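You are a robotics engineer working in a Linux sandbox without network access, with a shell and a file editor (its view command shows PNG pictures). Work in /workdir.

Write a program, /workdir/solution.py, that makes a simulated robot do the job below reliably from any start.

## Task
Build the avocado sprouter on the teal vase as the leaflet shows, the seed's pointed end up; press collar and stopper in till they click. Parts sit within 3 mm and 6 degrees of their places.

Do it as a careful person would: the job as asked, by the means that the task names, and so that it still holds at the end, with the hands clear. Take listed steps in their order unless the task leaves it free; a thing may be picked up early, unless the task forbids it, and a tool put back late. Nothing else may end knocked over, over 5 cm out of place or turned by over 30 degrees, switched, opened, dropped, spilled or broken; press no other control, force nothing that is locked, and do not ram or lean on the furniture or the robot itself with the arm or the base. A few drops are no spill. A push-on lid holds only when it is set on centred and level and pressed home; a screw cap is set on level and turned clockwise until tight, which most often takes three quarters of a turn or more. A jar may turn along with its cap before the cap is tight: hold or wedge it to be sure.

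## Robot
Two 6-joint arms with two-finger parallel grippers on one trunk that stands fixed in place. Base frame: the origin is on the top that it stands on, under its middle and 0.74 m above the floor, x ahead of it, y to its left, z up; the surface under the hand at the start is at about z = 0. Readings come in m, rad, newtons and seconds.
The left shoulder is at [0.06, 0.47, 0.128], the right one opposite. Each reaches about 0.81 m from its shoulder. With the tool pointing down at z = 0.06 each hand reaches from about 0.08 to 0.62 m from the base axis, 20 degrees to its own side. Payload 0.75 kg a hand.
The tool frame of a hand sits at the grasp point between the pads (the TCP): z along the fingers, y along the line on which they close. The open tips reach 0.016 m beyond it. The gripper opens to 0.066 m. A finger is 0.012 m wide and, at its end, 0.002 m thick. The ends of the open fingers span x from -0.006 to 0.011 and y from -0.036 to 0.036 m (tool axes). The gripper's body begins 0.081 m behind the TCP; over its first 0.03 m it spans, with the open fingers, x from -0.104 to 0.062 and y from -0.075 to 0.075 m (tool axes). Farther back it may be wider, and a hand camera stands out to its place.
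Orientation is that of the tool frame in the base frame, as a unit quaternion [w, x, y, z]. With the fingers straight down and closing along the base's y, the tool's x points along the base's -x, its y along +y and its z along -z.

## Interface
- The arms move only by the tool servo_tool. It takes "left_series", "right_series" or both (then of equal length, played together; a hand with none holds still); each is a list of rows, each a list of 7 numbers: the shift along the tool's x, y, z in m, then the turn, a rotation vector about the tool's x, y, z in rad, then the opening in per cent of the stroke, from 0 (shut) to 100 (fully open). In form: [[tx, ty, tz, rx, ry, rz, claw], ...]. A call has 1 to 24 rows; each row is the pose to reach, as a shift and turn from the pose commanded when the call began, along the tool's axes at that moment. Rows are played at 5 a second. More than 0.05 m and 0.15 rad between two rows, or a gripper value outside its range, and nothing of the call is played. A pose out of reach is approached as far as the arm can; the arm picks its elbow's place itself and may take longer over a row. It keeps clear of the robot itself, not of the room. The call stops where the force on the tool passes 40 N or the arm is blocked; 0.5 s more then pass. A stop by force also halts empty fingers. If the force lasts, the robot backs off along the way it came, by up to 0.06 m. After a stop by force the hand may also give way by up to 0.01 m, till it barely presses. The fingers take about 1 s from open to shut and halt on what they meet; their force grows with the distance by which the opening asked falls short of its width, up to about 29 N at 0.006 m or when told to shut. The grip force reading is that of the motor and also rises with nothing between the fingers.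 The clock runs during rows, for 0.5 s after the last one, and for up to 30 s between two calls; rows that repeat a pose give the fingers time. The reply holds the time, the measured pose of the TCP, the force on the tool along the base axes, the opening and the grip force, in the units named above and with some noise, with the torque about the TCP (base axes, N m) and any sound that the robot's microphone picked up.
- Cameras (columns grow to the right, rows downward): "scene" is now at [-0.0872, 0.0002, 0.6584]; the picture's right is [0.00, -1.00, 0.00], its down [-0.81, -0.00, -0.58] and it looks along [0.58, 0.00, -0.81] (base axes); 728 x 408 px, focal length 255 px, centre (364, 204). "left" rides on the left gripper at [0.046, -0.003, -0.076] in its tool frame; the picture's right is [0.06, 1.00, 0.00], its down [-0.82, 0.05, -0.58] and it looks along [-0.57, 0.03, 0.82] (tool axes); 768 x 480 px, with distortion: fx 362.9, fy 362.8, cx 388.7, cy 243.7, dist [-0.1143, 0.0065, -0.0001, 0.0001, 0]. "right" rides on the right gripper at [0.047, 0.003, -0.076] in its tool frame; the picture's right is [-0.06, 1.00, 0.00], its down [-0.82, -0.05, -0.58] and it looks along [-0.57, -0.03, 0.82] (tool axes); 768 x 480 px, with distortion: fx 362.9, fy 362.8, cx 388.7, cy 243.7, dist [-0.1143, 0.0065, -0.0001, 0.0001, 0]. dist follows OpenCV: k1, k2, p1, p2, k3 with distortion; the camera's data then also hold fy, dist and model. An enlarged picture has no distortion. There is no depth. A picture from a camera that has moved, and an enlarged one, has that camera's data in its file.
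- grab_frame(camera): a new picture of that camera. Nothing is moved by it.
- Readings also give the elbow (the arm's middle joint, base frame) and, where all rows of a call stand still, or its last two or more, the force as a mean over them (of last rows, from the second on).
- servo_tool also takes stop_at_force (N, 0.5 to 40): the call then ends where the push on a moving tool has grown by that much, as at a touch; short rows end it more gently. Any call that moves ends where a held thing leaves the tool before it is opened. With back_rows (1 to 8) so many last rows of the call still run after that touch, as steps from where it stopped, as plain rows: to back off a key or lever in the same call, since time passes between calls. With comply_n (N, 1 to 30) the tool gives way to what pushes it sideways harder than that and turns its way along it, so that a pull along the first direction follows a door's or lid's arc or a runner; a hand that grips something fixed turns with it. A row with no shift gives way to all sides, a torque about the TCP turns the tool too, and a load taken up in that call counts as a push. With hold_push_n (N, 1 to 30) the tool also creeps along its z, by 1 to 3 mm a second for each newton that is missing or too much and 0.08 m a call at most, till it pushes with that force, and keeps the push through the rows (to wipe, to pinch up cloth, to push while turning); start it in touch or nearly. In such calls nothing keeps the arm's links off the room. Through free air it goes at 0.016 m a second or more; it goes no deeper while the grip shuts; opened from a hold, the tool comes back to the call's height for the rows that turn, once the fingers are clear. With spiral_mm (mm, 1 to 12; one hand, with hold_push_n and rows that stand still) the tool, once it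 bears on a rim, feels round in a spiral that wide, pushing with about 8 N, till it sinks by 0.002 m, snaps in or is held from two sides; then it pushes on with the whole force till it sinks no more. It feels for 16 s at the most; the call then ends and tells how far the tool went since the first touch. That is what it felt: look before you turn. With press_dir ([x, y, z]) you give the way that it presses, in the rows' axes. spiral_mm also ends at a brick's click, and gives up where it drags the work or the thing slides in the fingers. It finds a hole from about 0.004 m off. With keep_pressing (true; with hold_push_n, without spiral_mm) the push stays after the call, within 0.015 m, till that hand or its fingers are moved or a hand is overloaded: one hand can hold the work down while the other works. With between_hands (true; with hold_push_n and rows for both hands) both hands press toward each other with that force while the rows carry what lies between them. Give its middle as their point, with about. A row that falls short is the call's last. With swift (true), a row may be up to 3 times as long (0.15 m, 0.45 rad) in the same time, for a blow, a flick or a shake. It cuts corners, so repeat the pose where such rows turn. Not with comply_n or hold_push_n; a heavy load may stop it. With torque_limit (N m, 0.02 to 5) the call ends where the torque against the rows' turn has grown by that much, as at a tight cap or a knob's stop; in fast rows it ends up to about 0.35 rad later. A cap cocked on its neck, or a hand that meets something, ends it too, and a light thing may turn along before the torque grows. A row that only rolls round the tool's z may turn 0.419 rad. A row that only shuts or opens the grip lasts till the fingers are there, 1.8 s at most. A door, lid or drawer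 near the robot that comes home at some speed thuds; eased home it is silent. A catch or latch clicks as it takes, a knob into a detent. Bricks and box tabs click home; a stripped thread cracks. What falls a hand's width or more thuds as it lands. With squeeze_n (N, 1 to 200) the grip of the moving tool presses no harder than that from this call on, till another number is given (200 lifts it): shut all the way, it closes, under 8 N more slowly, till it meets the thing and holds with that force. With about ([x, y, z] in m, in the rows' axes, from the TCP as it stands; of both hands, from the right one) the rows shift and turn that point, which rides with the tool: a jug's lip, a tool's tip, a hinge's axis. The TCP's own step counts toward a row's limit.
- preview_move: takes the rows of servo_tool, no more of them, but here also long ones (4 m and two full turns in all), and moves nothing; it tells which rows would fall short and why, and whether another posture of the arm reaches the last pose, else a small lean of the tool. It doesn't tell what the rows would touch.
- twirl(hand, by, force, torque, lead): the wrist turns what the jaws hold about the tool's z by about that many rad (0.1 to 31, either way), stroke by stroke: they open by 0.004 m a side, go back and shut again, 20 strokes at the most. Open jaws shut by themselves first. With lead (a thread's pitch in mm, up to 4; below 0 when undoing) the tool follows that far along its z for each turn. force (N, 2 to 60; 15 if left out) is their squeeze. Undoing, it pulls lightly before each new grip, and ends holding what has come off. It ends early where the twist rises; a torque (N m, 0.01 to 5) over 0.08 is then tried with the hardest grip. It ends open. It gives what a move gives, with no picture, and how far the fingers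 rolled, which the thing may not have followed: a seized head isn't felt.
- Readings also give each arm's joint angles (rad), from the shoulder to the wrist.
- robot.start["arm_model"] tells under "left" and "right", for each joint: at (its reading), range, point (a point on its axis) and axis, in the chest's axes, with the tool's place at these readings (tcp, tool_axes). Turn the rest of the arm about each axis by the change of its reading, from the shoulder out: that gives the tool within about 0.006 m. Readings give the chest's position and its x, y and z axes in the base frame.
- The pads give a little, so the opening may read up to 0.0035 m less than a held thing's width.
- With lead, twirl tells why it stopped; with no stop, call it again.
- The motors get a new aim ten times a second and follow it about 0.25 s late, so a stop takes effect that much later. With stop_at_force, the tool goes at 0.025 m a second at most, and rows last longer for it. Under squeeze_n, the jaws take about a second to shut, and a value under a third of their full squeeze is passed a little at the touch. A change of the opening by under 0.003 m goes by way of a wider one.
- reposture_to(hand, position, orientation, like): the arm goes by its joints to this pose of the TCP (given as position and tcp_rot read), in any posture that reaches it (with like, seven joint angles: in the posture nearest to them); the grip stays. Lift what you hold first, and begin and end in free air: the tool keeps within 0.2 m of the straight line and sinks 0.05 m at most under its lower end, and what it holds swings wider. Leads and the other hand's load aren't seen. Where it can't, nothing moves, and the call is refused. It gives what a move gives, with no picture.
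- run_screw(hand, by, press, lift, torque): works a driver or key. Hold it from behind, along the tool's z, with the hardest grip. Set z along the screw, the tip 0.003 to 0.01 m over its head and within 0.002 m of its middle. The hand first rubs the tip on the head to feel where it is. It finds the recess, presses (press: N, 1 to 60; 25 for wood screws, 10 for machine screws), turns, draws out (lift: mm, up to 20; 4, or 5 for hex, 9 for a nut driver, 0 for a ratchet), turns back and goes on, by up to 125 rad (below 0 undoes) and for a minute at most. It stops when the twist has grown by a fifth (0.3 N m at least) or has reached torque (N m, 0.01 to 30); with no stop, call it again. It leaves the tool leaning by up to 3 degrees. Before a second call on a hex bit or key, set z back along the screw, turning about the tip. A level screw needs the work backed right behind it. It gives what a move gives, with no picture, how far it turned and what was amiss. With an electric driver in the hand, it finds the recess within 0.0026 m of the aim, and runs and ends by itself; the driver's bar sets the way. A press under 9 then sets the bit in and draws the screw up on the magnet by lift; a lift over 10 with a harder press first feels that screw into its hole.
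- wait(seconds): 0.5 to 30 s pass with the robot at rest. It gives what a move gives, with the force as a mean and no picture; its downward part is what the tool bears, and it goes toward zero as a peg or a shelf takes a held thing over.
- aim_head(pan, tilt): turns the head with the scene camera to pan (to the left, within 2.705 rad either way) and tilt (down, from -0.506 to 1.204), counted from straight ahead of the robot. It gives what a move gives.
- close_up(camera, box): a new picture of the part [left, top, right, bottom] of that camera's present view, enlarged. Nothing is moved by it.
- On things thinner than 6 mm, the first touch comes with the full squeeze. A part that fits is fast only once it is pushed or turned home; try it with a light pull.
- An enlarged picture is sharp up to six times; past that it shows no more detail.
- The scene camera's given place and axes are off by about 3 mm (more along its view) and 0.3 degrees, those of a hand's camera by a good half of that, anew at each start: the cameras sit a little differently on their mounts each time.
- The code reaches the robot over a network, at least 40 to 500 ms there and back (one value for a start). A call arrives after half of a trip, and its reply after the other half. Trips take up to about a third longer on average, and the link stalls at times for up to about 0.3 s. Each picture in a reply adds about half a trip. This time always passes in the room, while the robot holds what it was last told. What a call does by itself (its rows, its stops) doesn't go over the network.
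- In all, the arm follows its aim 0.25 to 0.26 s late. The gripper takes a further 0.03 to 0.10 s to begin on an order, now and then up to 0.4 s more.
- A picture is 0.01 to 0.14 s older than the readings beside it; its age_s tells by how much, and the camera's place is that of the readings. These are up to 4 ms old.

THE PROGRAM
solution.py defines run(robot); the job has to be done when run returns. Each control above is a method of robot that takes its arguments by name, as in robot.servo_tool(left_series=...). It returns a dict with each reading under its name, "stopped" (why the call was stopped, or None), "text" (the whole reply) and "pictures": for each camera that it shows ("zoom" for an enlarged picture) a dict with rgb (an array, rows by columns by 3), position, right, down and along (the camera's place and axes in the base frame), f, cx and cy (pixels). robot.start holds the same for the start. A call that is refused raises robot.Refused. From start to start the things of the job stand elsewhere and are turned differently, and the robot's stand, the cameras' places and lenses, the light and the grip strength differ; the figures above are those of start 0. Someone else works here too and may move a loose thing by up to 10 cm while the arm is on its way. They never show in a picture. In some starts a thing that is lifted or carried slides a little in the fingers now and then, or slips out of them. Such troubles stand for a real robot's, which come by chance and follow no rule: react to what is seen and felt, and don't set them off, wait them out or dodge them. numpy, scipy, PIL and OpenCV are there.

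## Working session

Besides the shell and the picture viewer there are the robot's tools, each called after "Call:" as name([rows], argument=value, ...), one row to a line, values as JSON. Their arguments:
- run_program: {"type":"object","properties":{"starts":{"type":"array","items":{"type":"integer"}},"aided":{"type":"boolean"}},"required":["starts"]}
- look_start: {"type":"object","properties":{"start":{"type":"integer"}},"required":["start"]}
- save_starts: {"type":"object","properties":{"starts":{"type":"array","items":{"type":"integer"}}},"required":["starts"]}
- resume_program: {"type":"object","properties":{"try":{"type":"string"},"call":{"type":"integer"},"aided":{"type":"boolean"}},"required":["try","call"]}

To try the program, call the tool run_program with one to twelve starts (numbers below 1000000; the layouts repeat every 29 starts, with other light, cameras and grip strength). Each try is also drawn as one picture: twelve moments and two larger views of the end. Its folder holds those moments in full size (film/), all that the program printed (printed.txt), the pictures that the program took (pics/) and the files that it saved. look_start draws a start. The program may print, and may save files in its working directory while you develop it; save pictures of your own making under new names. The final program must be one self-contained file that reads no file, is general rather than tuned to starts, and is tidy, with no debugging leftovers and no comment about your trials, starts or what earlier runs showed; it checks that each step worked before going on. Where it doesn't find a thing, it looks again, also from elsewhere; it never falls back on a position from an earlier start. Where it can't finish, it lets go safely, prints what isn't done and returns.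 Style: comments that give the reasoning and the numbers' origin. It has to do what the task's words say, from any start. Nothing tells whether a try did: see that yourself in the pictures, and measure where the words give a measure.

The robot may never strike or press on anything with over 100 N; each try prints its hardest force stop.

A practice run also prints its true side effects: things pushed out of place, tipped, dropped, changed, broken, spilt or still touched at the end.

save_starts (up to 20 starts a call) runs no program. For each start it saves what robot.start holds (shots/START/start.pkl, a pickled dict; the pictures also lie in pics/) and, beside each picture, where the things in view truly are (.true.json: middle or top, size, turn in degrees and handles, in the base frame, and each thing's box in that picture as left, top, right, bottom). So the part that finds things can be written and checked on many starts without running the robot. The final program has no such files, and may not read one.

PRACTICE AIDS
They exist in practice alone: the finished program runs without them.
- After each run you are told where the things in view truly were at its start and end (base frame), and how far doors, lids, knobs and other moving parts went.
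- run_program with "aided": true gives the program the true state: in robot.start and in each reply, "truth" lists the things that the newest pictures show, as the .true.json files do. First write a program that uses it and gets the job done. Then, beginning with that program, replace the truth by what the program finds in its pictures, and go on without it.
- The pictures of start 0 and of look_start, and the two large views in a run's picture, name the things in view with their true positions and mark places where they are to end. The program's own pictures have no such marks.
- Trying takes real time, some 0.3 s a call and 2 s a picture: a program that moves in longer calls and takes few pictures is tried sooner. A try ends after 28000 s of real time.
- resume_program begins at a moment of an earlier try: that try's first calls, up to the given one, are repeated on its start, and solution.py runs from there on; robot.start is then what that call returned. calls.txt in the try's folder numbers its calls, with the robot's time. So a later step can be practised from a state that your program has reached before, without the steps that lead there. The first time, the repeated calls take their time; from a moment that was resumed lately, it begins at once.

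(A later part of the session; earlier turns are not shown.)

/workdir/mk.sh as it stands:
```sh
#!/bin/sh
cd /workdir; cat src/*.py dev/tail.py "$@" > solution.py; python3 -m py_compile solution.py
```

Call:
run_program(starts=[162,163,164,165,166,167,168,169,170,171,172,173])

```text
start 162: the program ran to its end; ended at 573 s after 319 calls; force stops 0; side effects: none; picture: runs/056_start162/film.png
truly, at the start (base frame, m): sprouting vase middle [0.306, 0.083, 0.056], turned -33.0 degrees; seed cradle middle [0.098, -0.246, 0.01], turned 176.0 degrees; avocado seed middle [0.209, -0.135, 0.022], turned 94.0 degrees; glass dome middle [0.342, -0.251, 0.047], turned 78.0 degrees; cork collar middle [0.344, -0.09, 0.016], turned 124.0 degrees; vent stopper middle [0.264, -0.329, 0.012], turned 28.0 degrees; sprouter parts tray middle [0.322, -0.17, 0.007], turned -90.0 degrees; sprouter leaflet middle [0.587, -0.038, 0.133], turned -97.0 degrees
truly, at the end (base frame, m): sprouting vase middle [0.306, 0.083, 0.056], turned -34.0 degrees; seed cradle middle [0.306, 0.083, 0.126], turned -109.0 degrees; avocado seed middle [0.307, 0.082, 0.145], turned 78.0 degrees; glass dome middle [0.305, 0.083, 0.167], turned 78.0 degrees; cork collar middle [0.306, 0.083, 0.115], turned 139.0 degrees; vent stopper middle [0.305, 0.083, 0.211], turned 88.0 degrees
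The sprouter is built.

start 163: the program ran to its end; ended at 729 s after 357 calls; force stops 0; side effects: none; picture: runs/056_start163/film.png
truly, at the start (base frame, m): sprouting vase middle [0.336, 0.157, 0.056], turned -152.0 degrees; seed cradle middle [0.446, -0.279, 0.01], turned -174.0 degrees; avocado seed middle [0.391, -0.007, 0.022], turned -116.0 degrees; glass dome middle [0.347, -0.257, 0.047], turned 6.0 degrees; cork collar middle [0.356, -0.118, 0.016], turned -90.0 degrees; vent stopper middle [0.153, -0.148, 0.012], turned -137.0 degrees; sprouter parts tray middle [0.322, -0.17, 0.007], turned -90.0 degrees; sprouter leaflet middle [0.582, 0.011, 0.133], turned -90.0 degrees
truly, at the end (base frame, m): sprouting vase middle [0.336, 0.157, 0.056], turned -152.0 degrees; seed cradle middle [0.336, 0.158, 0.126], turned -84.0 degrees; avocado seed middle [0.337, 0.156, 0.145], turned -101.0 degrees; glass dome middle [0.336, 0.157, 0.167], turned 66.0 degrees; cork collar middle [0.336, 0.157, 0.115], turned -56.0 degrees; vent stopper middle [0.336, 0.157, 0.211], turned -107.0 degrees
The sprouter is built.

start 164: the program ran to its end; ended at 664 s after 331 calls; force stops 0; side effects: none; picture: runs/056_start164/film.png
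truly, at the start (base frame, m): sprouting vase middle [0.208, 0.058, 0.056], turned -178.0 degrees; seed cradle middle [0.3, -0.342, 0.01], turned -123.0 degrees; avocado seed middle [0.394, -0.308, 0.022], turned 164.0 degrees; glass dome middle [0.376, 0.127, 0.042], turned 157.0 degrees; cork collar middle [0.277, -0.099, 0.016], turned -167.0 degrees; vent stopper middle [0.159, -0.335, 0.012], turned -10.0 degrees; sprouter parts tray middle [0.272, -0.17, 0.007], turned -90.0 degrees; sprouter leaflet middle [0.533, -0.086, 0.133], turned -91.0 degrees
truly, at the end (base frame, m): sprouting vase middle [0.208, 0.057, 0.056], turned -178.0 degrees; seed cradle middle [0.208, 0.057, 0.126], turned -78.0 degrees; avocado seed middle [0.208, 0.058, 0.145], turned -151.0 degrees; glass dome middle [0.208, 0.058, 0.167], turned 127.0 degrees; cork collar middle [0.208, 0.057, 0.115], turned -152.0 degrees; vent stopper middle [0.208, 0.058, 0.211], turned -9.0 degrees
The sprouter is built.

start 165: the program ran to its end; ended at 535 s after 282 calls; force stops 0; side effects: none; picture: runs/056_start165/film.png
truly, at the start (base frame, m): sprouting vase middle [0.223, 0.042, 0.056], turned 128.0 degrees; seed cradle middle [0.316, -0.076, 0.015], turned -54.0 degrees; avocado seed middle [0.391, -0.001, 0.022], turned -70.0 degrees; glass dome middle [0.23, -0.348, 0.042], turned 82.0 degrees; cork collar middle [0.364, 0.079, 0.011], turned 73.0 degrees; vent stopper middle [0.477, -0.23, 0.012], turned 33.0 degrees; sprouter parts tray middle [0.322, -0.17, 0.007], turned -90.0 degrees; sprouter leaflet middle [0.58, 0.027, 0.133], turned -91.0 degrees
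truly, at the end (base frame, m): sprouting vase middle [0.223, 0.042, 0.056], turned 128.0 degrees; seed cradle middle [0.222, 0.042, 0.126], turned -25.0 degrees; avocado seed middle [0.222, 0.042, 0.145], turned -85.0 degrees; glass dome middle [0.222, 0.043, 0.167], turned 83.0 degrees; cork collar middle [0.223, 0.042, 0.115], turned 58.0 degrees; vent stopper middle [0.222, 0.043, 0.211], turned 78.0 degrees
The sprouter is built.

start 166: the program ran to its end; ended at 563 s after 318 calls; force stops 0; side effects: none; picture: runs/056_start166/film.png
truly, at the start (base frame, m): sprouting vase middle [0.287, 0.048, 0.056], turned 90.0 degrees; seed cradle middle [0.16, -0.125, 0.01], turned -170.0 degrees; avocado seed middle [0.43, -0.056, 0.022], turned 112.0 degrees; glass dome middle [0.371, -0.197, 0.047], turned -109.0 degrees; cork collar middle [0.356, -0.118, 0.016], turned -90.0 degrees; vent stopper middle [0.238, -0.324, 0.012], turned -118.0 degrees; sprouter parts tray middle [0.322, -0.17, 0.007], turned -90.0 degrees; sprouter leaflet middle [0.609, 0.109, 0.133], turned -91.0 degrees
truly, at the end (base frame, m): sprouting vase middle [0.287, 0.048, 0.056], turned 90.0 degrees; seed cradle middle [0.287, 0.048, 0.126], turned -154.0 degrees; avocado seed middle [0.288, 0.048, 0.145], turned 100.0 degrees; glass dome middle [0.287, 0.049, 0.167], turned -94.0 degrees; cork collar middle [0.287, 0.048, 0.115], turned -15.0 degrees; vent stopper middle [0.287, 0.049, 0.211], turned -178.0 degrees
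The sprouter is built.

start 167: the program ran to its end; ended at 545 s after 309 calls; force stops 0; side effects: none; picture: runs/056_start167/film.png
truly, at the start (base frame, m): sprouting vase middle [0.297, 0.068, 0.056], turned -42.0 degrees; seed cradle middle [0.449, 0.072, 0.01], turned 94.0 degrees; avocado seed middle [0.446, -0.189, 0.022], turned 123.0 degrees; glass dome middle [0.252, -0.319, 0.042], turned 172.0 degrees; cork collar middle [0.355, -0.084, 0.016], turned -117.0 degrees; vent stopper middle [0.355, -0.333, 0.012], turned -30.0 degrees; sprouter parts tray middle [0.322, -0.17, 0.007], turned -90.0 degrees; sprouter leaflet middle [0.609, -0.027, 0.133], turned -93.0 degrees
truly, at the end (base frame, m): sprouting vase middle [0.297, 0.068, 0.056], turned -42.0 degrees; seed cradle middle [0.297, 0.068, 0.126], turned 77.0 degrees; avocado seed middle [0.297, 0.068, 0.145], turned 153.0 degrees; glass dome middle [0.297, 0.067, 0.167], turned 155.0 degrees; cork collar middle [0.297, 0.068, 0.115], turned -145.0 degrees; vent stopper middle [0.297, 0.067, 0.211], turned 60.0 degrees
The sprouter is built.

start 168: the program ran to its end; ended at 679 s after 343 calls; force stops 0; side effects: none; picture: runs/056_start168/film.png
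truly, at the start (base frame, m): sprouting vase middle [0.289, 0.14, 0.056], turned 104.0 degrees; seed cradle middle [0.299, 0.039, 0.01], turned 77.0 degrees; avocado seed middle [0.348, -0.097, 0.027], turned -27.0 degrees; glass dome middle [0.375, -0.248, 0.047], turned -64.0 degrees; cork collar middle [0.24, -0.343, 0.011], turned -137.0 degrees; vent stopper middle [0.18, -0.121, 0.012], turned -94.0 degrees; sprouter parts tray middle [0.322, -0.17, 0.007], turned -90.0 degrees; sprouter leaflet middle [0.593, 0.105, 0.133], turned -97.0 degrees
truly, at the end (base frame, m): sprouting vase middle [0.289, 0.14, 0.056], turned 104.0 degrees; seed cradle middle [0.288, 0.139, 0.126], turned 61.0 degrees; avocado seed middle [0.289, 0.138, 0.145], turned -28.0 degrees; glass dome middle [0.288, 0.139, 0.167], turned -4.0 degrees; cork collar middle [0.289, 0.14, 0.115], turned -59.0 degrees; vent stopper middle [0.288, 0.139, 0.211], turned -77.0 degrees
The sprouter is built.

start 169: the program ran to its end; ended at 723 s after 338 calls; force stops 0; side effects: none; picture: runs/056_start169/film.png
truly, at the start (base frame, m): sprouting vase middle [0.315, 0.092, 0.056], turned -34.0 degrees; seed cradle middle [0.198, -0.188, 0.01], turned -163.0 degrees; avocado seed middle [0.147, -0.067, 0.022], turned -179.0 degrees; glass dome middle [0.345, -0.104, 0.047], turned -141.0 degrees; cork collar middle [0.319, -0.315, 0.013], turned -131.0 degrees; vent stopper middle [0.321, -0.194, 0.017], turned 112.0 degrees; sprouter leaflet middle [0.603, 0.024, 0.133], turned -94.0 degrees; sprouter parts tray middle [0.322, -0.17, 0.007], turned -90.0 degrees
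truly, at the end (base frame, m): sprouting vase middle [0.314, 0.092, 0.056], turned -34.0 degrees; seed cradle middle [0.314, 0.092, 0.126], turned -103.0 degrees; avocado seed middle [0.314, 0.092, 0.145], turned -149.0 degrees; glass dome middle [0.315, 0.092, 0.167], turned -140.0 degrees; cork collar middle [0.314, 0.092, 0.115], turned 5.0 degrees; vent stopper middle [0.315, 0.092, 0.211], turned 159.0 degrees
The sprouter is built.

start 170: the program ran to its end; ended at 764 s after 343 calls; force stops 0; side effects: none; picture: runs/056_start170/film.png
truly, at the start (base frame, m): sprouting vase middle [0.384, 0.105, 0.056], turned 68.0 degrees; seed cradle middle [0.273, -0.076, 0.015], turned 27.0 degrees; avocado seed middle [0.259, -0.341, 0.022], turned -39.0 degrees; glass dome middle [0.307, -0.214, 0.047], turned 27.0 degrees; cork collar middle [0.271, 0.01, 0.011], turned 18.0 degrees; vent stopper middle [0.155, -0.123, 0.012], turned -157.0 degrees; sprouter parts tray middle [0.322, -0.17, 0.007], turned -90.0 degrees; sprouter leaflet middle [0.608, 0.004, 0.133], turned -91.0 degrees
truly, at the end (base frame, m): sprouting vase middle [0.384, 0.105, 0.056], turned 68.0 degrees; seed cradle middle [0.384, 0.105, 0.126], turned -2.0 degrees; avocado seed middle [0.384, 0.105, 0.145], turned 37.0 degrees; glass dome middle [0.383, 0.106, 0.167], turned 87.0 degrees; cork collar middle [0.384, 0.105, 0.115], turned 33.0 degrees; vent stopper middle [0.383, 0.106, 0.211], turned -128.0 degrees
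The sprouter is built.

start 171: the program ran to its end; ended at 816 s after 369 calls; force stops 0; side effects: none; picture: runs/056_start171/film.png
truly, at the start (base frame, m): sprouting vase middle [0.291, 0.147, 0.056], turned -89.0 degrees; seed cradle middle [0.354, 0.033, 0.01], turned -140.0 degrees; avocado seed middle [0.177, -0.077, 0.022], turned 93.0 degrees; glass dome middle [0.258, 0.031, 0.042], turned 139.0 degrees; cork collar middle [0.447, -0.126, 0.011], turned 179.0 degrees; vent stopper middle [0.331, -0.192, 0.017], turned -119.0 degrees; sprouter parts tray middle [0.322, -0.17, 0.007], turned -90.0 degrees; sprouter leaflet middle [0.602, 0.028, 0.133], turned -92.0 degrees
truly, at the end (base frame, m): sprouting vase middle [0.291, 0.147, 0.056], turned -89.0 degrees; seed cradle middle [0.291, 0.148, 0.126], turned -155.0 degrees; avocado seed middle [0.291, 0.147, 0.145], turned 107.0 degrees; glass dome middle [0.29, 0.148, 0.167], turned 146.0 degrees; cork collar middle [0.291, 0.147, 0.115], turned -121.0 degrees; vent stopper middle [0.29, 0.148, 0.211], turned -58.0 degrees
The sprouter is built.

start 172: the program ran to its end; ended at 626 s after 336 calls; force stops 0; side effects: none; picture: runs/056_start172/film.png
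truly, at the start (base frame, m): sprouting vase middle [0.342, 0.057, 0.056], turned 79.0 degrees; seed cradle middle [0.141, -0.225, 0.01], turned -19.0 degrees; avocado seed middle [0.439, -0.193, 0.022], turned -128.0 degrees; glass dome middle [0.173, 0.027, 0.042], turned 146.0 degrees; cork collar middle [0.333, -0.204, 0.016], turned 7.0 degrees; vent stopper middle [0.458, -0.106, 0.012], turned -3.0 degrees; sprouter parts tray middle [0.322, -0.17, 0.007], turned -90.0 degrees; sprouter leaflet middle [0.609, -0.059, 0.133], turned -92.0 degrees
truly, at the end (base frame, m): sprouting vase middle [0.342, 0.057, 0.056], turned 79.0 degrees; seed cradle middle [0.342, 0.058, 0.126], turned 13.0 degrees; avocado seed middle [0.341, 0.058, 0.145], turned -70.0 degrees; glass dome middle [0.341, 0.058, 0.167], turned 161.0 degrees; cork collar middle [0.342, 0.057, 0.115], turned 21.0 degrees; vent stopper middle [0.341, 0.058, 0.211], turned 43.0 degrees
The sprouter is built.

start 173: the program ran to its end; ended at 668 s after 341 calls; force stops 0; side effects: none; picture: runs/056_start173/film.png
truly, at the start (base frame, m): sprouting vase middle [0.338, 0.076, 0.056], turned 73.0 degrees; seed cradle middle [0.123, -0.123, 0.01], turned -22.0 degrees; avocado seed middle [0.238, 0.117, 0.022], turned -48.0 degrees; glass dome middle [0.294, -0.183, 0.047], turned 75.0 degrees; cork collar middle [0.189, 0.034, 0.011], turned 155.0 degrees; vent stopper middle [0.085, -0.242, 0.012], turned -100.0 degrees; sprouter parts tray middle [0.272, -0.17, 0.007], turned -90.0 degrees; sprouter leaflet middle [0.543, -0.019, 0.133], turned -91.0 degrees
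truly, at the end (base frame, m): sprouting vase middle [0.338, 0.076, 0.056], turned 73.0 degrees; seed cradle middle [0.337, 0.077, 0.126], turned 8.0 degrees; avocado seed middle [0.339, 0.076, 0.145], turned -48.0 degrees; glass dome middle [0.337, 0.078, 0.167], turned 120.0 degrees; cork collar middle [0.338, 0.076, 0.115], turned 170.0 degrees; vent stopper middle [0.337, 0.078, 0.211], turned -85.0 degrees
The sprouter is built.
```

```bash
cd /workdir && ls runs/056_start171 && ls runs/056_start171/film && sed -n 1,12p runs/056_start171/calls.txt | cut -c1-260 && for d in runs/056_*; do echo $d snap=$(grep -ci snap $d/calls.txt) pop=$(grep -ci 'pop' $d/calls.txt) thud=$(grep -ci thud $d/calls.txt) stop=$(grep -ci 'stopp' $d/calls.txt); done
```

```text
calls.txt
film
film.png
pics
printed.txt
solution.py
00_0s.png
01_25s.png
02_65s.png
03_101s.png
04_141s.png
05_189s.png
06_262s.png
07_325s.png
08_413s.png
09_522s.png
10_681s.png
11_816s.png
1 4.4 s servo_tool
2 9.5 s servo_tool
3 11.2 s aim_head
4 11.6 s grab_frame
5 12.3 s close_up
6 13.1 s close_up
7 13.8 s close_up
8 14.4 s close_up
9 15.1 s close_up
10 15.7 s close_up
11 19.7 s close_up
12 21.2 s close_up
runs/056_start162 snap=0 pop=0 thud=0 stop=0
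runs/056_start163 snap=0 pop=0 thud=0 stop=0
runs/056_start164 snap=0 pop=0 thud=0 stop=0
runs/056_start165 snap=0 pop=0 thud=0 stop=0
runs/056_start166 snap=0 pop=0 thud=0 stop=0
runs/056_start167 snap=0 pop=0 thud=0 stop=0
runs/056_start168 snap=0 pop=0 thud=0 stop=0
runs/056_start169 snap=0 pop=0 thud=0 stop=0
runs/056_start170 snap=0 pop=0 thud=0 stop=0
runs/056_start171 snap=0 pop=0 thud=0 stop=0
runs/056_start172 snap=0 pop=0 thud=0 stop=0
runs/056_start173 snap=0 pop=0 thud=0 stop=0
```

View /workdir/runs/056_start171/film.png

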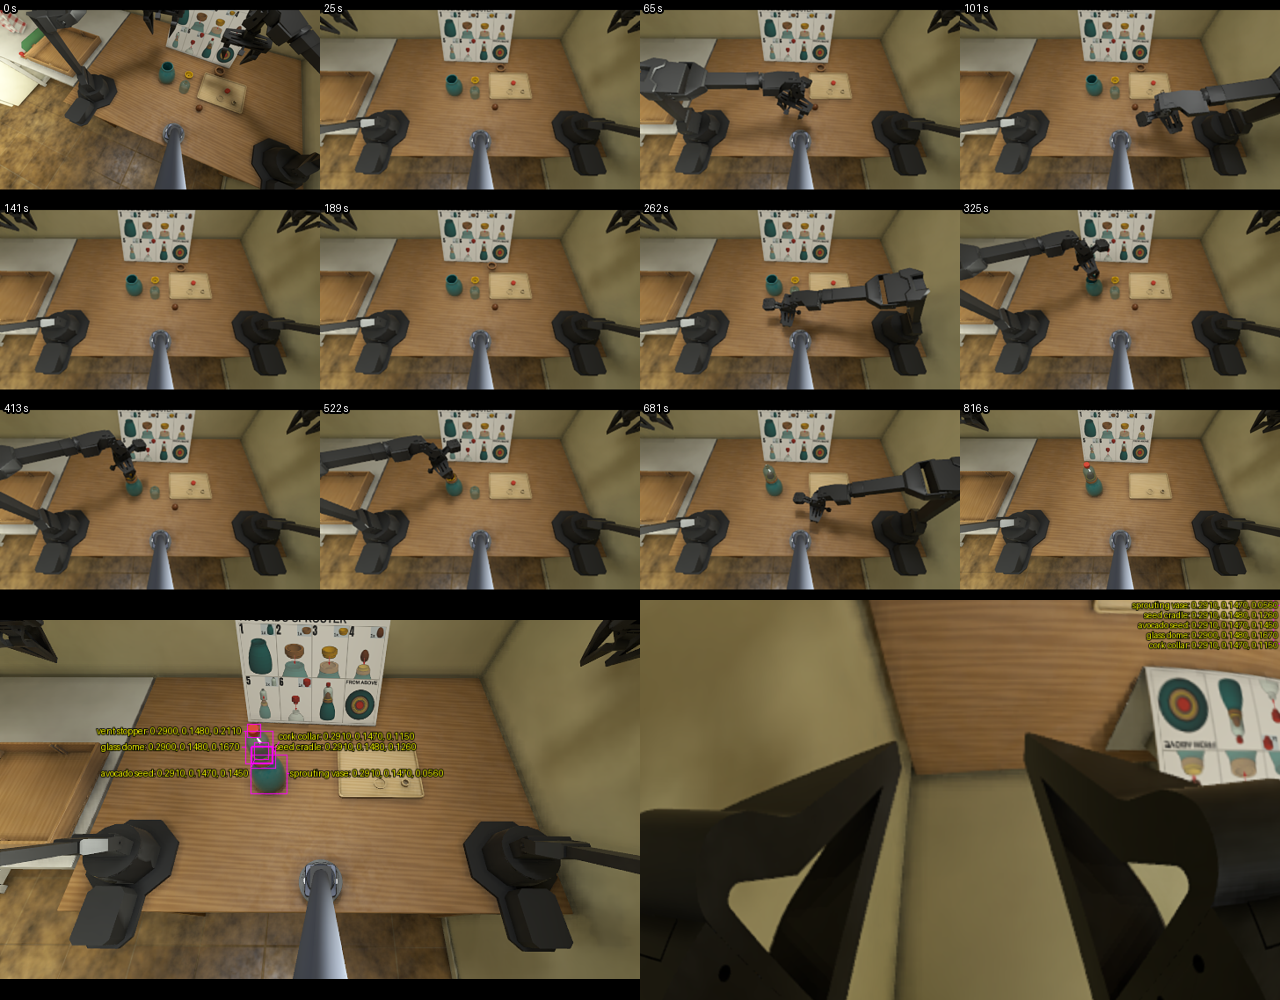

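```bash
cd /workdir && cat > dev/audit.py <<'E'
import sys,glob,re,os
from PIL import Image, ImageDraw
run=sys.argv[1]
ims=[]
for d in sorted(glob.glob(f'runs/{run}_*')):
    calls=[l.split() for l in open(d+'/calls.txt')]
    names=[c[3] for c in calls]
    runs=[];i=0
    while i<len(names):
        j=i
        while j<len(names) and names[j]=='close_up': j+=1
        if j-i>=7: runs.append((int(calls[i][0]),calls[i][1],j-i))
        i=max(j,i+1)
    pics=sorted(glob.glob(d+'/pics/*.png')+glob.glob(d+'/pics/*.jpg'))
    print(d,len(pics),'surveys',runs)
    im=Image.open(pics[-1]).convert('RGB'); im.thumbnail((330,400))
    ImageDraw.Draw(im).text((4,4),d.split('start')[1],fill='yellow')
    ims.append(im)
W=Image.new('RGB',(6*270,2*400))
for k,im in enumerate(ims):
    x=(im.width-270)//2
    c=im.crop((max(x,0),0,max(x,0)+270,400)); ImageDraw.Draw(c).text((4,14),sorted(glob.glob(f'runs/{run}_*'))[k].split('start')[1],fill='yellow')
    W.paste(c,(k%6*270,k//6*400))
W.save(f'/tmp/end_{run}.png')
E
python3 dev/audit.py 056; ls runs/056_start171/pics | tail -4
```

```text
396_zoom.json
396_zoom.png
414_zoom.json
414_zoom.pngTraceback (most recent call last):
  File "/workdir/dev/audit.py", line 1, in <module>
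    import sys,glob,re,os
    magic_check = re.compile('([*?[])')
AttributeError: module 're' has no attribute 'compile' (consider renaming '/workdir/dev/re.py' since it has the same name as the standard library module named 're' and prevents importing that standard library module)
```

View /tmp/end_056.png

```text
The path /tmp/end_056.png does not exist. Please provide a valid path.
```

```bash
cd /workdir && mv dev/audit.py audit.py && python3 audit.py 056
```

```text
runs/056_start162 87 surveys [(5, '10.7', 13)]
runs/056_start163 111 surveys [(7, '16.1', 13), (76, '181.7', 13)]
runs/056_start164 95 surveys [(7, '15.0', 13)]
runs/056_start165 91 surveys [(5, '10.7', 13), (98, '215.9', 12)]
runs/056_start166 92 surveys [(6, '13.2', 13), (163, '310.2', 11)]
runs/056_start167 77 surveys [(5, '10.8', 13)]
runs/056_start168 95 surveys [(5, '11.3', 13)]
runs/056_start169 86 surveys [(6, '14.2', 13)]
runs/056_start170 95 surveys [(6, '15.1', 13)]
runs/056_start171 110 surveys [(5, '12.3', 13), (61, '169.1', 13)]
runs/056_start172 87 surveys [(6, '13.0', 13)]
runs/056_start173 96 surveys [(6, '13.7', 14)]
```

View /tmp/end_056.png

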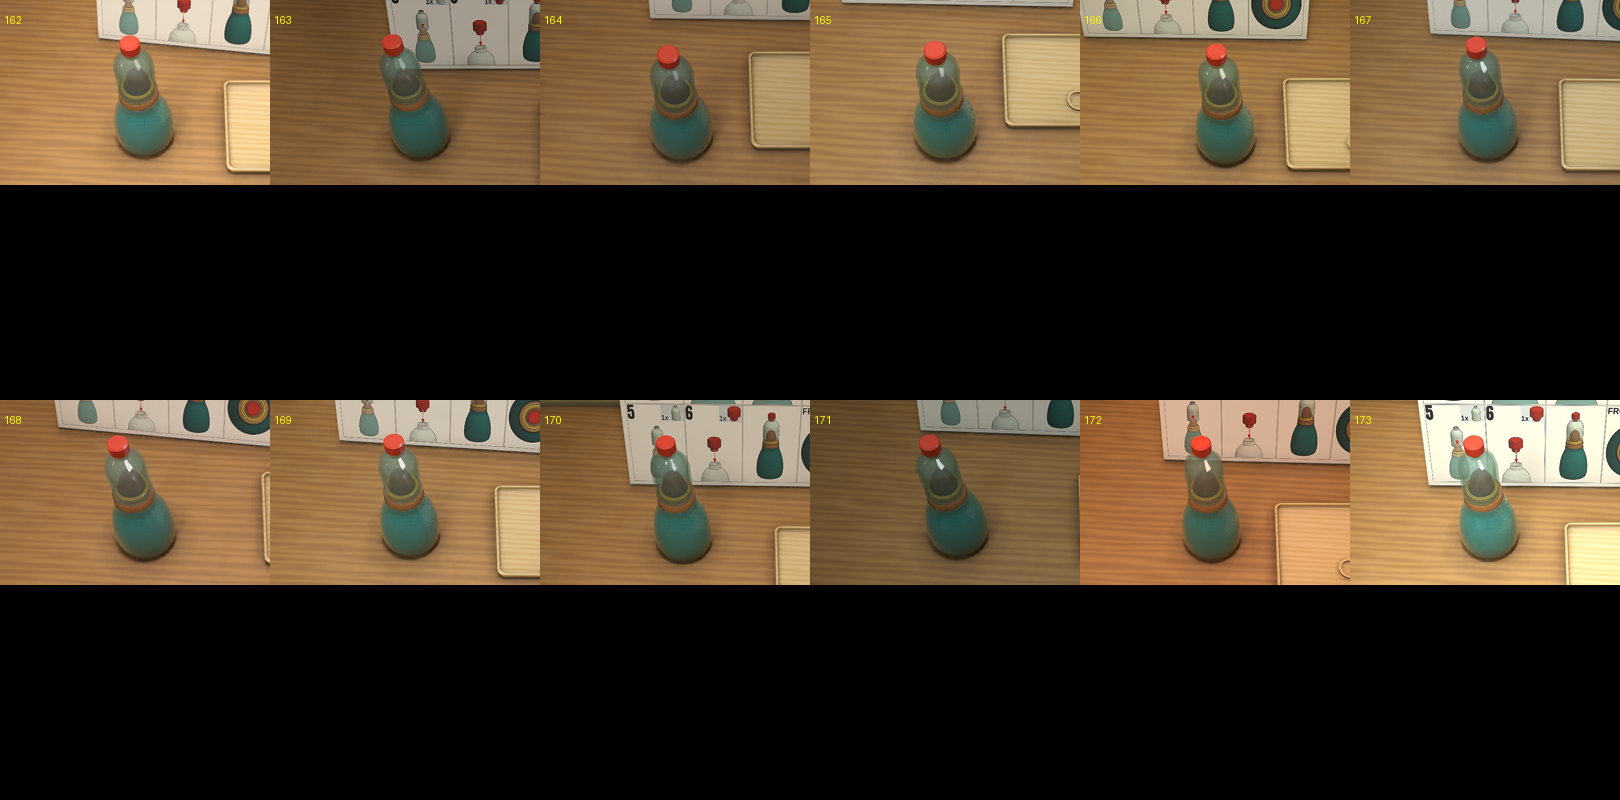

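```bash
cd /workdir && for s in 163:76 165:98 166:163 171:61; do n=${s%:*}; c=${s#*:}; echo == $n; sed -n "$((c-14)),$((c))p" runs/056_start$n/calls.txt | tr '\n' ';'; echo; done; ls runs/056_start165/pics | grep png | tr '\n' ' '; cat runs/056_start165/pics/$(ls runs/056_start165/pics | grep json | sed -n 30p) | head -c 600
```

```text
== 163
62 153.3 s wait;63 153.6 s grab_frame;64 157.3 s wait;65 157.6 s close_up;66 160.9 s servo_tool;67 162.1 s servo_tool;68 163.3 s servo_tool;69 165.9 s servo_tool;70 167.4 s servo_tool;71 169.6 s servo_tool;72 171.8 s servo_tool;73 174.0 s servo_tool;74 179.8 s servo_tool;75 181.4 s servo_tool;76 181.7 s close_up;
== 165
84 185.1 s wait;85 185.2 s close_up;86 191.4 s servo_tool;87 191.6 s close_up;88 199.0 s servo_tool;89 199.3 s close_up;90 200.6 s wait;91 200.8 s grab_frame;92 203.7 s servo_tool;93 204.9 s wait;94 205.0 s grab_frame;95 208.6 s wait;96 208.8 s close_up;97 215.7 s servo_tool;98 215.9 s close_up;
== 166
149 281.2 s wait;150 281.3 s close_up;151 287.4 s servo_tool;152 287.5 s close_up;153 294.6 s servo_tool;154 294.7 s close_up;155 295.9 s wait;156 296.0 s grab_frame;157 298.8 s servo_tool;158 300.0 s wait;159 300.1 s grab_frame;160 303.6 s wait;161 303.7 s close_up;162 310.0 s servo_tool;163 310.2 s close_up;
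== 171
47 123.0 s grab_frame;48 129.8 s servo_tool;49 131.3 s wait;50 131.7 s grab_frame;51 141.1 s servo_tool;52 142.9 s servo_tool;53 143.4 s close_up;54 157.8 s servo_tool;55 158.3 s close_up;56 159.9 s wait;57 160.3 s grab_frame;58 162.1 s wait;59 162.6 s close_up;60 168.7 s servo_tool;61 169.1 s close_up;
000_left.png 000_right.png 000_scene.png 005_scene.png 006_zoom.png 007_zoom.png 008_zoom.png 009_zoom.png 010_zoom.png 011_zoom.png 012_zoom.png 014_zoom.png 015_zoom.png 016_zoom.png 017_zoom.png 019_zoom.png 020_zoom.png 024_left.png 028_left.png 032_left.png 036_left.png 040_left.png 043_zoom.png 047_right.png 051_right.png 055_right.png 059_right.png 063_right.png 066_zoom.png 069_zoom.png 071_left.png 074_left.png 077_zoom.png 085_zoom.png 089_zoom.png 095_zoom.png 106_zoom.png 109_zoom.png 111_zoom.png 113_right.png 117_right.png 119_zoom.png 122_zoom.png 123_zoom.png 124_zoom.png 125_zoom.png 126_zoom.png 127_zoom.png 128_zoom.png 129_zoom.png 130_zoom.png 131_zoom.png 132_zoom.png 134_zoom.png 136_zoom.png 138_right.png 142_right.png 144_zoom.png 153_zoom.png 156_zoom.png 163_zoom.png 175_zoom.png 179_zoom.png 181_zoom.png 183_left.png 186_left.png 189_zoom.png 202_zoom.png 205_zoom.png 210_zoom.png 219_zoom.png 226_zoom.png 229_zoom.png 231_zoom.png 233_right.png 236_right.png 238_zoom.png 246_zoom.png 250_zoom.png 256_zoom.png 270_zoom.png 273_zoom.png 275_zoom.png 277_right.png 280_right.png 283_zoom.png 293_zoom.png 296_zoom.png 301_zoom.png 319_zoom.png 322_zoom.png {"position": [-0.0968, -0.0, 0.6483], "right": [0.0004, -1.0, 0.0], "down": [-0.8903, -0.0003, -0.4553], "along": [0.4553, 0.0002, -0.8903], "f": 857.2, "cx": 183.6, "cy": 294.2, "age_s": 0.029}
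```

```bash
cd /workdir && cat > before.py <<'E'
import sys,glob
from PIL import Image, ImageDraw
run=sys.argv[1]
rows=[]
for a in sys.argv[2:]:
    n,c=a.split(':'); d=f'runs/{run}_start{n}'
    calls=[l.split() for l in open(d+'/calls.txt')]
    pc=[int(x[0]) for x in calls if x[3] in('close_up','grab_frame')]
    pics=sorted(glob.glob(d+'/pics/*.png'))[3:]
    assert len(pc)==len(pics),(len(pc),len(pics))
    k=pc.index(int(c))
    rows.append([(f'{n} call {pc[i]}',pics[i]) for i in (k-5,k-4,k-3,k-2,k-1)])
W=Image.new('RGB',(5*380,len(rows)*235))
for r,row in enumerate(rows):
    for q,(t,p) in enumerate(row):
        im=Image.open(p).convert('RGB'); im.thumbnail((378,233)); ImageDraw.Draw(im).text((4,4),t,fill='yellow'); W.paste(im,(q*380,r*235))
W.save('/tmp/before.png')
E
python3 before.py 056 163:76 165:98 166:163 171:61
```

```text
(no output)
```

View /tmp/before.png

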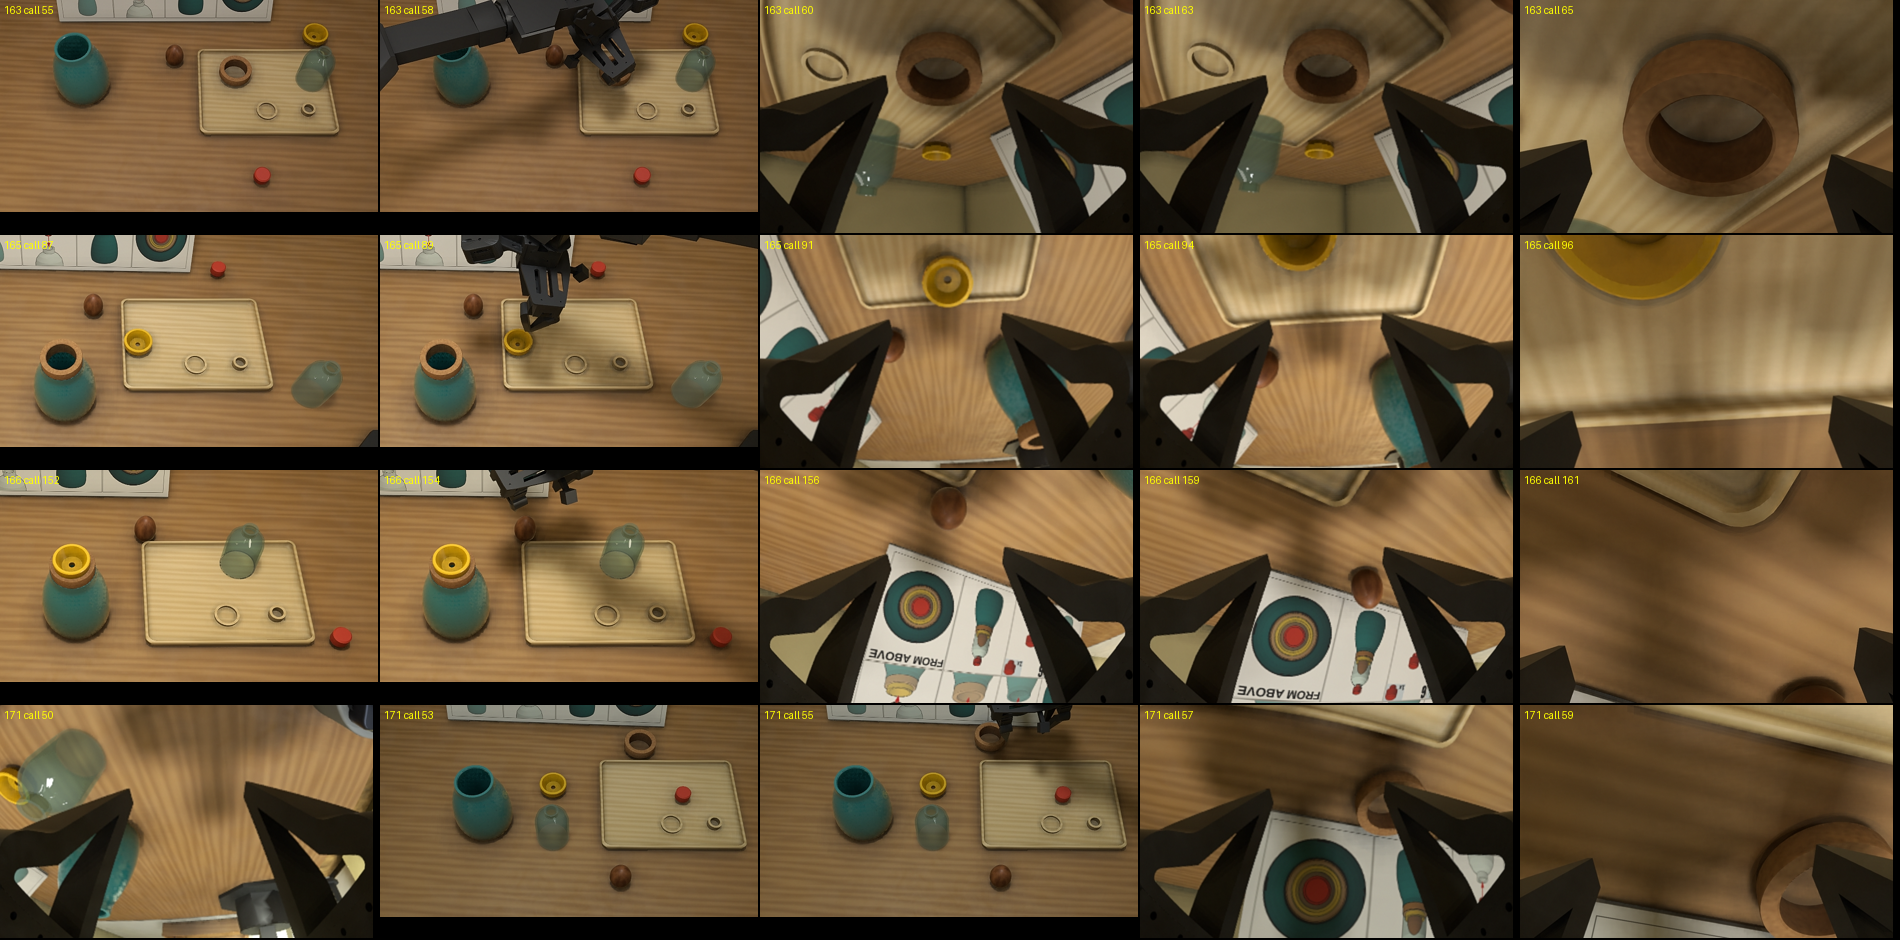

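```bash
cd /workdir && cat > after.py <<'E'
import sys,glob
from PIL import Image, ImageDraw
d=f'runs/{sys.argv[1]}_start{sys.argv[2]}'; a,b=map(int,sys.argv[3:5])
calls=[l.split() for l in open(d+'/calls.txt')]
pc=[int(x[0]) for x in calls if x[3] in('close_up','grab_frame')]
pics=sorted(glob.glob(d+'/pics/*.png'))[3:]
sel=[(c,p) for c,p in zip(pc,pics) if a<=c<=b]
W=Image.new('RGB',(5*380,(len(sel)+4)//5*235))
for q,(c,p) in enumerate(sel):
    im=Image.open(p).convert('RGB'); im.thumbnail((378,233)); ImageDraw.Draw(im).text((4,4),f'call {c}',fill='yellow'); W.paste(im,(q%5*380,q//5*235))
W.save('/tmp/after.png')
E
python3 after.py 056 163 87 112; sed -n 87,112p runs/056_start163/calls.txt | tr '\n' ';'
```

```text
87 196.2 s close_up;88 198.0 s close_up;89 205.8 s servo_tool;90 207.2 s servo_tool;91 207.5 s close_up;92 208.9 s wait;93 209.2 s grab_frame;94 212.1 s servo_tool;95 213.3 s wait;96 213.6 s grab_frame;97 217.3 s wait;98 217.6 s close_up;99 221.0 s servo_tool;100 222.2 s servo_tool;101 224.8 s servo_tool;102 226.5 s servo_tool;103 228.8 s servo_tool;104 230.1 s wait;105 230.4 s close_up;106 235.7 s servo_tool;107 237.0 s wait;108 237.3 s close_up;109 240.0 s servo_tool;110 242.2 s servo_tool;111 243.4 s wait;112 243.7 s close_up;
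```

View /tmp/after.png

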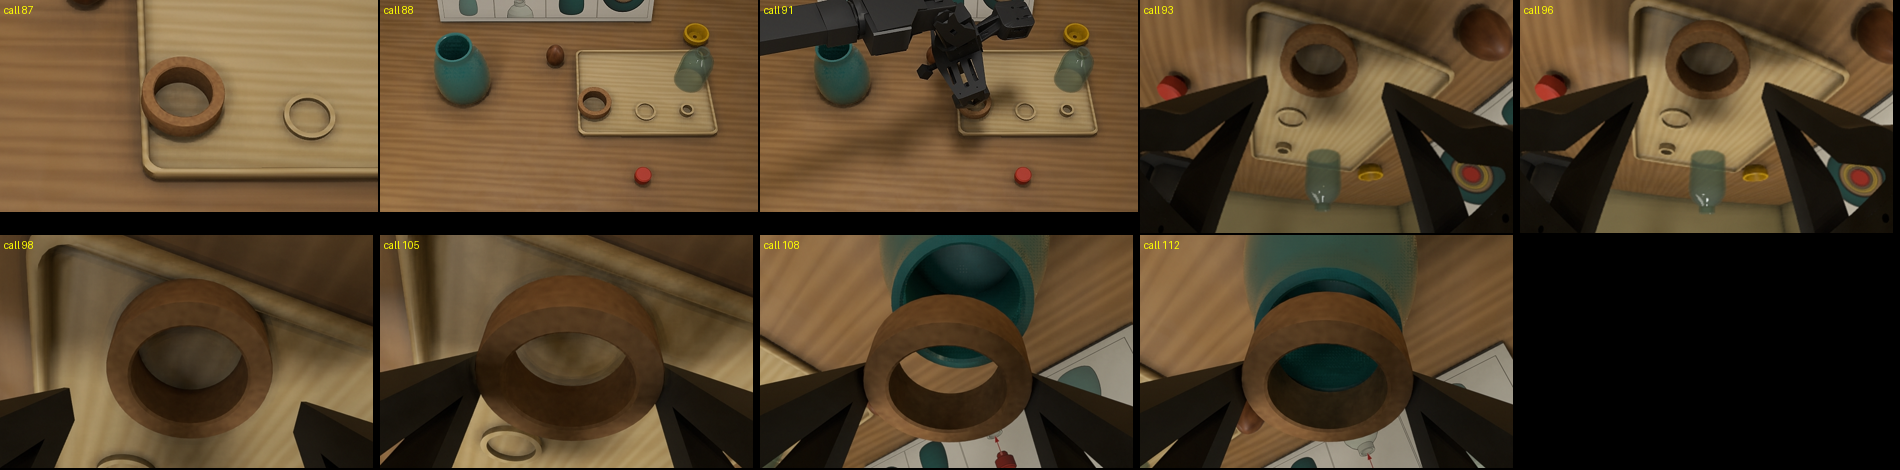

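```bash
cd /workdir && cp solution.py /tmp/final_v1.py && cat dev/tail.py && ./mk.sh
```

```text
import pickle, time
CALLS=[0]; TRUTH={}; QUIET=[False]; SPY=[None]
TN={'vase':'sprouting vase','collar':'cork collar','cradle':'seed cradle','seed':'avocado seed','dome':'glass dome','stopper':'vent stopper'}
np.set_printoptions(suppress=True,linewidth=200)
def log(*a,**k):
    with open('log.txt','a') as f: print(*a,file=f,**k)
def note(*a):
    print(f'[{CALLS[0]}]',*a); log(f'[{CALLS[0]}]',*a)
def pack(v):
    if not isinstance(v,View): return v
    d={k:x for k,x in v.__dict__.items() if k not in('log','cells')}
    d['rgb']=np.uint8(v.rgb) if v.rgb.dtype==np.uint8 else np.float16(v.rgb); d['open']=np.uint8(v.open); return d
def keep(*a):
    with open('keep.pkl','ab') as f: pickle.dump([pack(x) for x in a],f)
class Spy:
    def __init__(self,r): SPY[0]=self; self.r=r; self.start=r.start; self.Refused=r.Refused; keep('start',{k:v for k,v in r.start.items()})
    def __getattr__(self,n):
        def f(**k):
            CALLS[0]+=1; out=getattr(self.r,n)(**k)
            if out.get('pictures'): TRUTH.clear()
            for t in out.get('truth',[]) or []: TRUTH[t['name']]=t
            if out.get('heard') or out.get('stopped'): note('   heard',out.get('heard'),'stopped',out.get('stopped'))
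            if 'short' in out.get('text',''): note([l for l in out['text'].split('\n') if 'short' in l])
            for l in out.get('text','').split('\n'):
                if not l.startswith(('clock','left_','right_','chest','head','taken','hardest','stops so','stopped in','heard')) and 'joints allow' not in l and 'of its own' not in l and 'short' not in l: note('   TEXT',l)
            if 'right_elbow' in out: log('     q',CALLS[0],out['left_joint angles'],out['right_joint angles'],out['right_elbow'])
            return out
        return f
def truth(b):
    t=TRUTH.get(TN[b.shape.name]); me=f"mine {np.round(b.middle/MM,1)} {angle_between(b.axis,UP)/DEG:.1f}"
    return '| '+me if t is None else f"| true {t['centre']} tilt {t['tilt']} "+me
def show(v,bodies,tag):
    im=(255*(v.rgb[...,::-1]/255.)**.7).astype(np.uint8).copy()
    im[cv2.Canny(np.uint8(v.open*255),50,100)>0]=(255,0,255)
    for b in bodies:
        for u in v.project(b.edges(v)[0]): cv2.circle(im,tuple(int(x) for x in u*16),18,(0,255,0),-1,cv2.LINE_AA,4)
    cv2.imwrite(f'dbg_{CALLS[0]:03d}_{tag}.jpg',im)
    room=SPY[0].job.room; B=lambda b:('pile' if isinstance(b.shape,Pile) else b.shape.name,b.p,b.axis,b.score)
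    d=pack(v); d['rgb']=cv2.imencode('.png',d['rgb'])[1]; d['open']=cv2.imencode('.png',d['open'])[1]
    pickle.dump((d,[B(b) for b in bodies],[B(b) for b in room.bodies.values()],len(room.built),dict(TRUTH)),open(f'dbg_{CALLS[0]:03d}_{tag}.pkl','wb'))
import os
def snapshot(job):
    G={id(v):k for k,v in Job.__init__.__globals__.items() if isinstance(v,Shape) or isinstance(v,type) and v.__module__==Job.__module__}
    class P(pickle.Pickler):
        def persistent_id(s,o):
            if id(o) in G: return ('g',G[id(o)])
            if isinstance(o,Spy): return ('robot',0)
            if isinstance(o,np.ndarray) and o.size>200000:
                n=f'big_{id(o)}.npy'
                if not os.path.exists(n): np.save(n,o)
                return ('f',n)
    with open(f'state_{CALLS[0]}.pkl','wb') as f: P(f).dump(job)
def restore(robot):
    d,c=open('/workdir/dev/resume.txt').read().split(); CALLS[0]=int(c)
    class U(pickle.Unpickler):
        def persistent_load(s,p): return Job.__init__.__globals__[p[1]] if p[0]=='g' else robot if p[0]=='robot' else np.load(f'/workdir/runs/{d}/{p[1]}')
    job=U(open(f'/workdir/runs/{d}/state_{c}.pkl','rb')).load()
    for a in job.arms: a.play([a.aim])
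    return job
```

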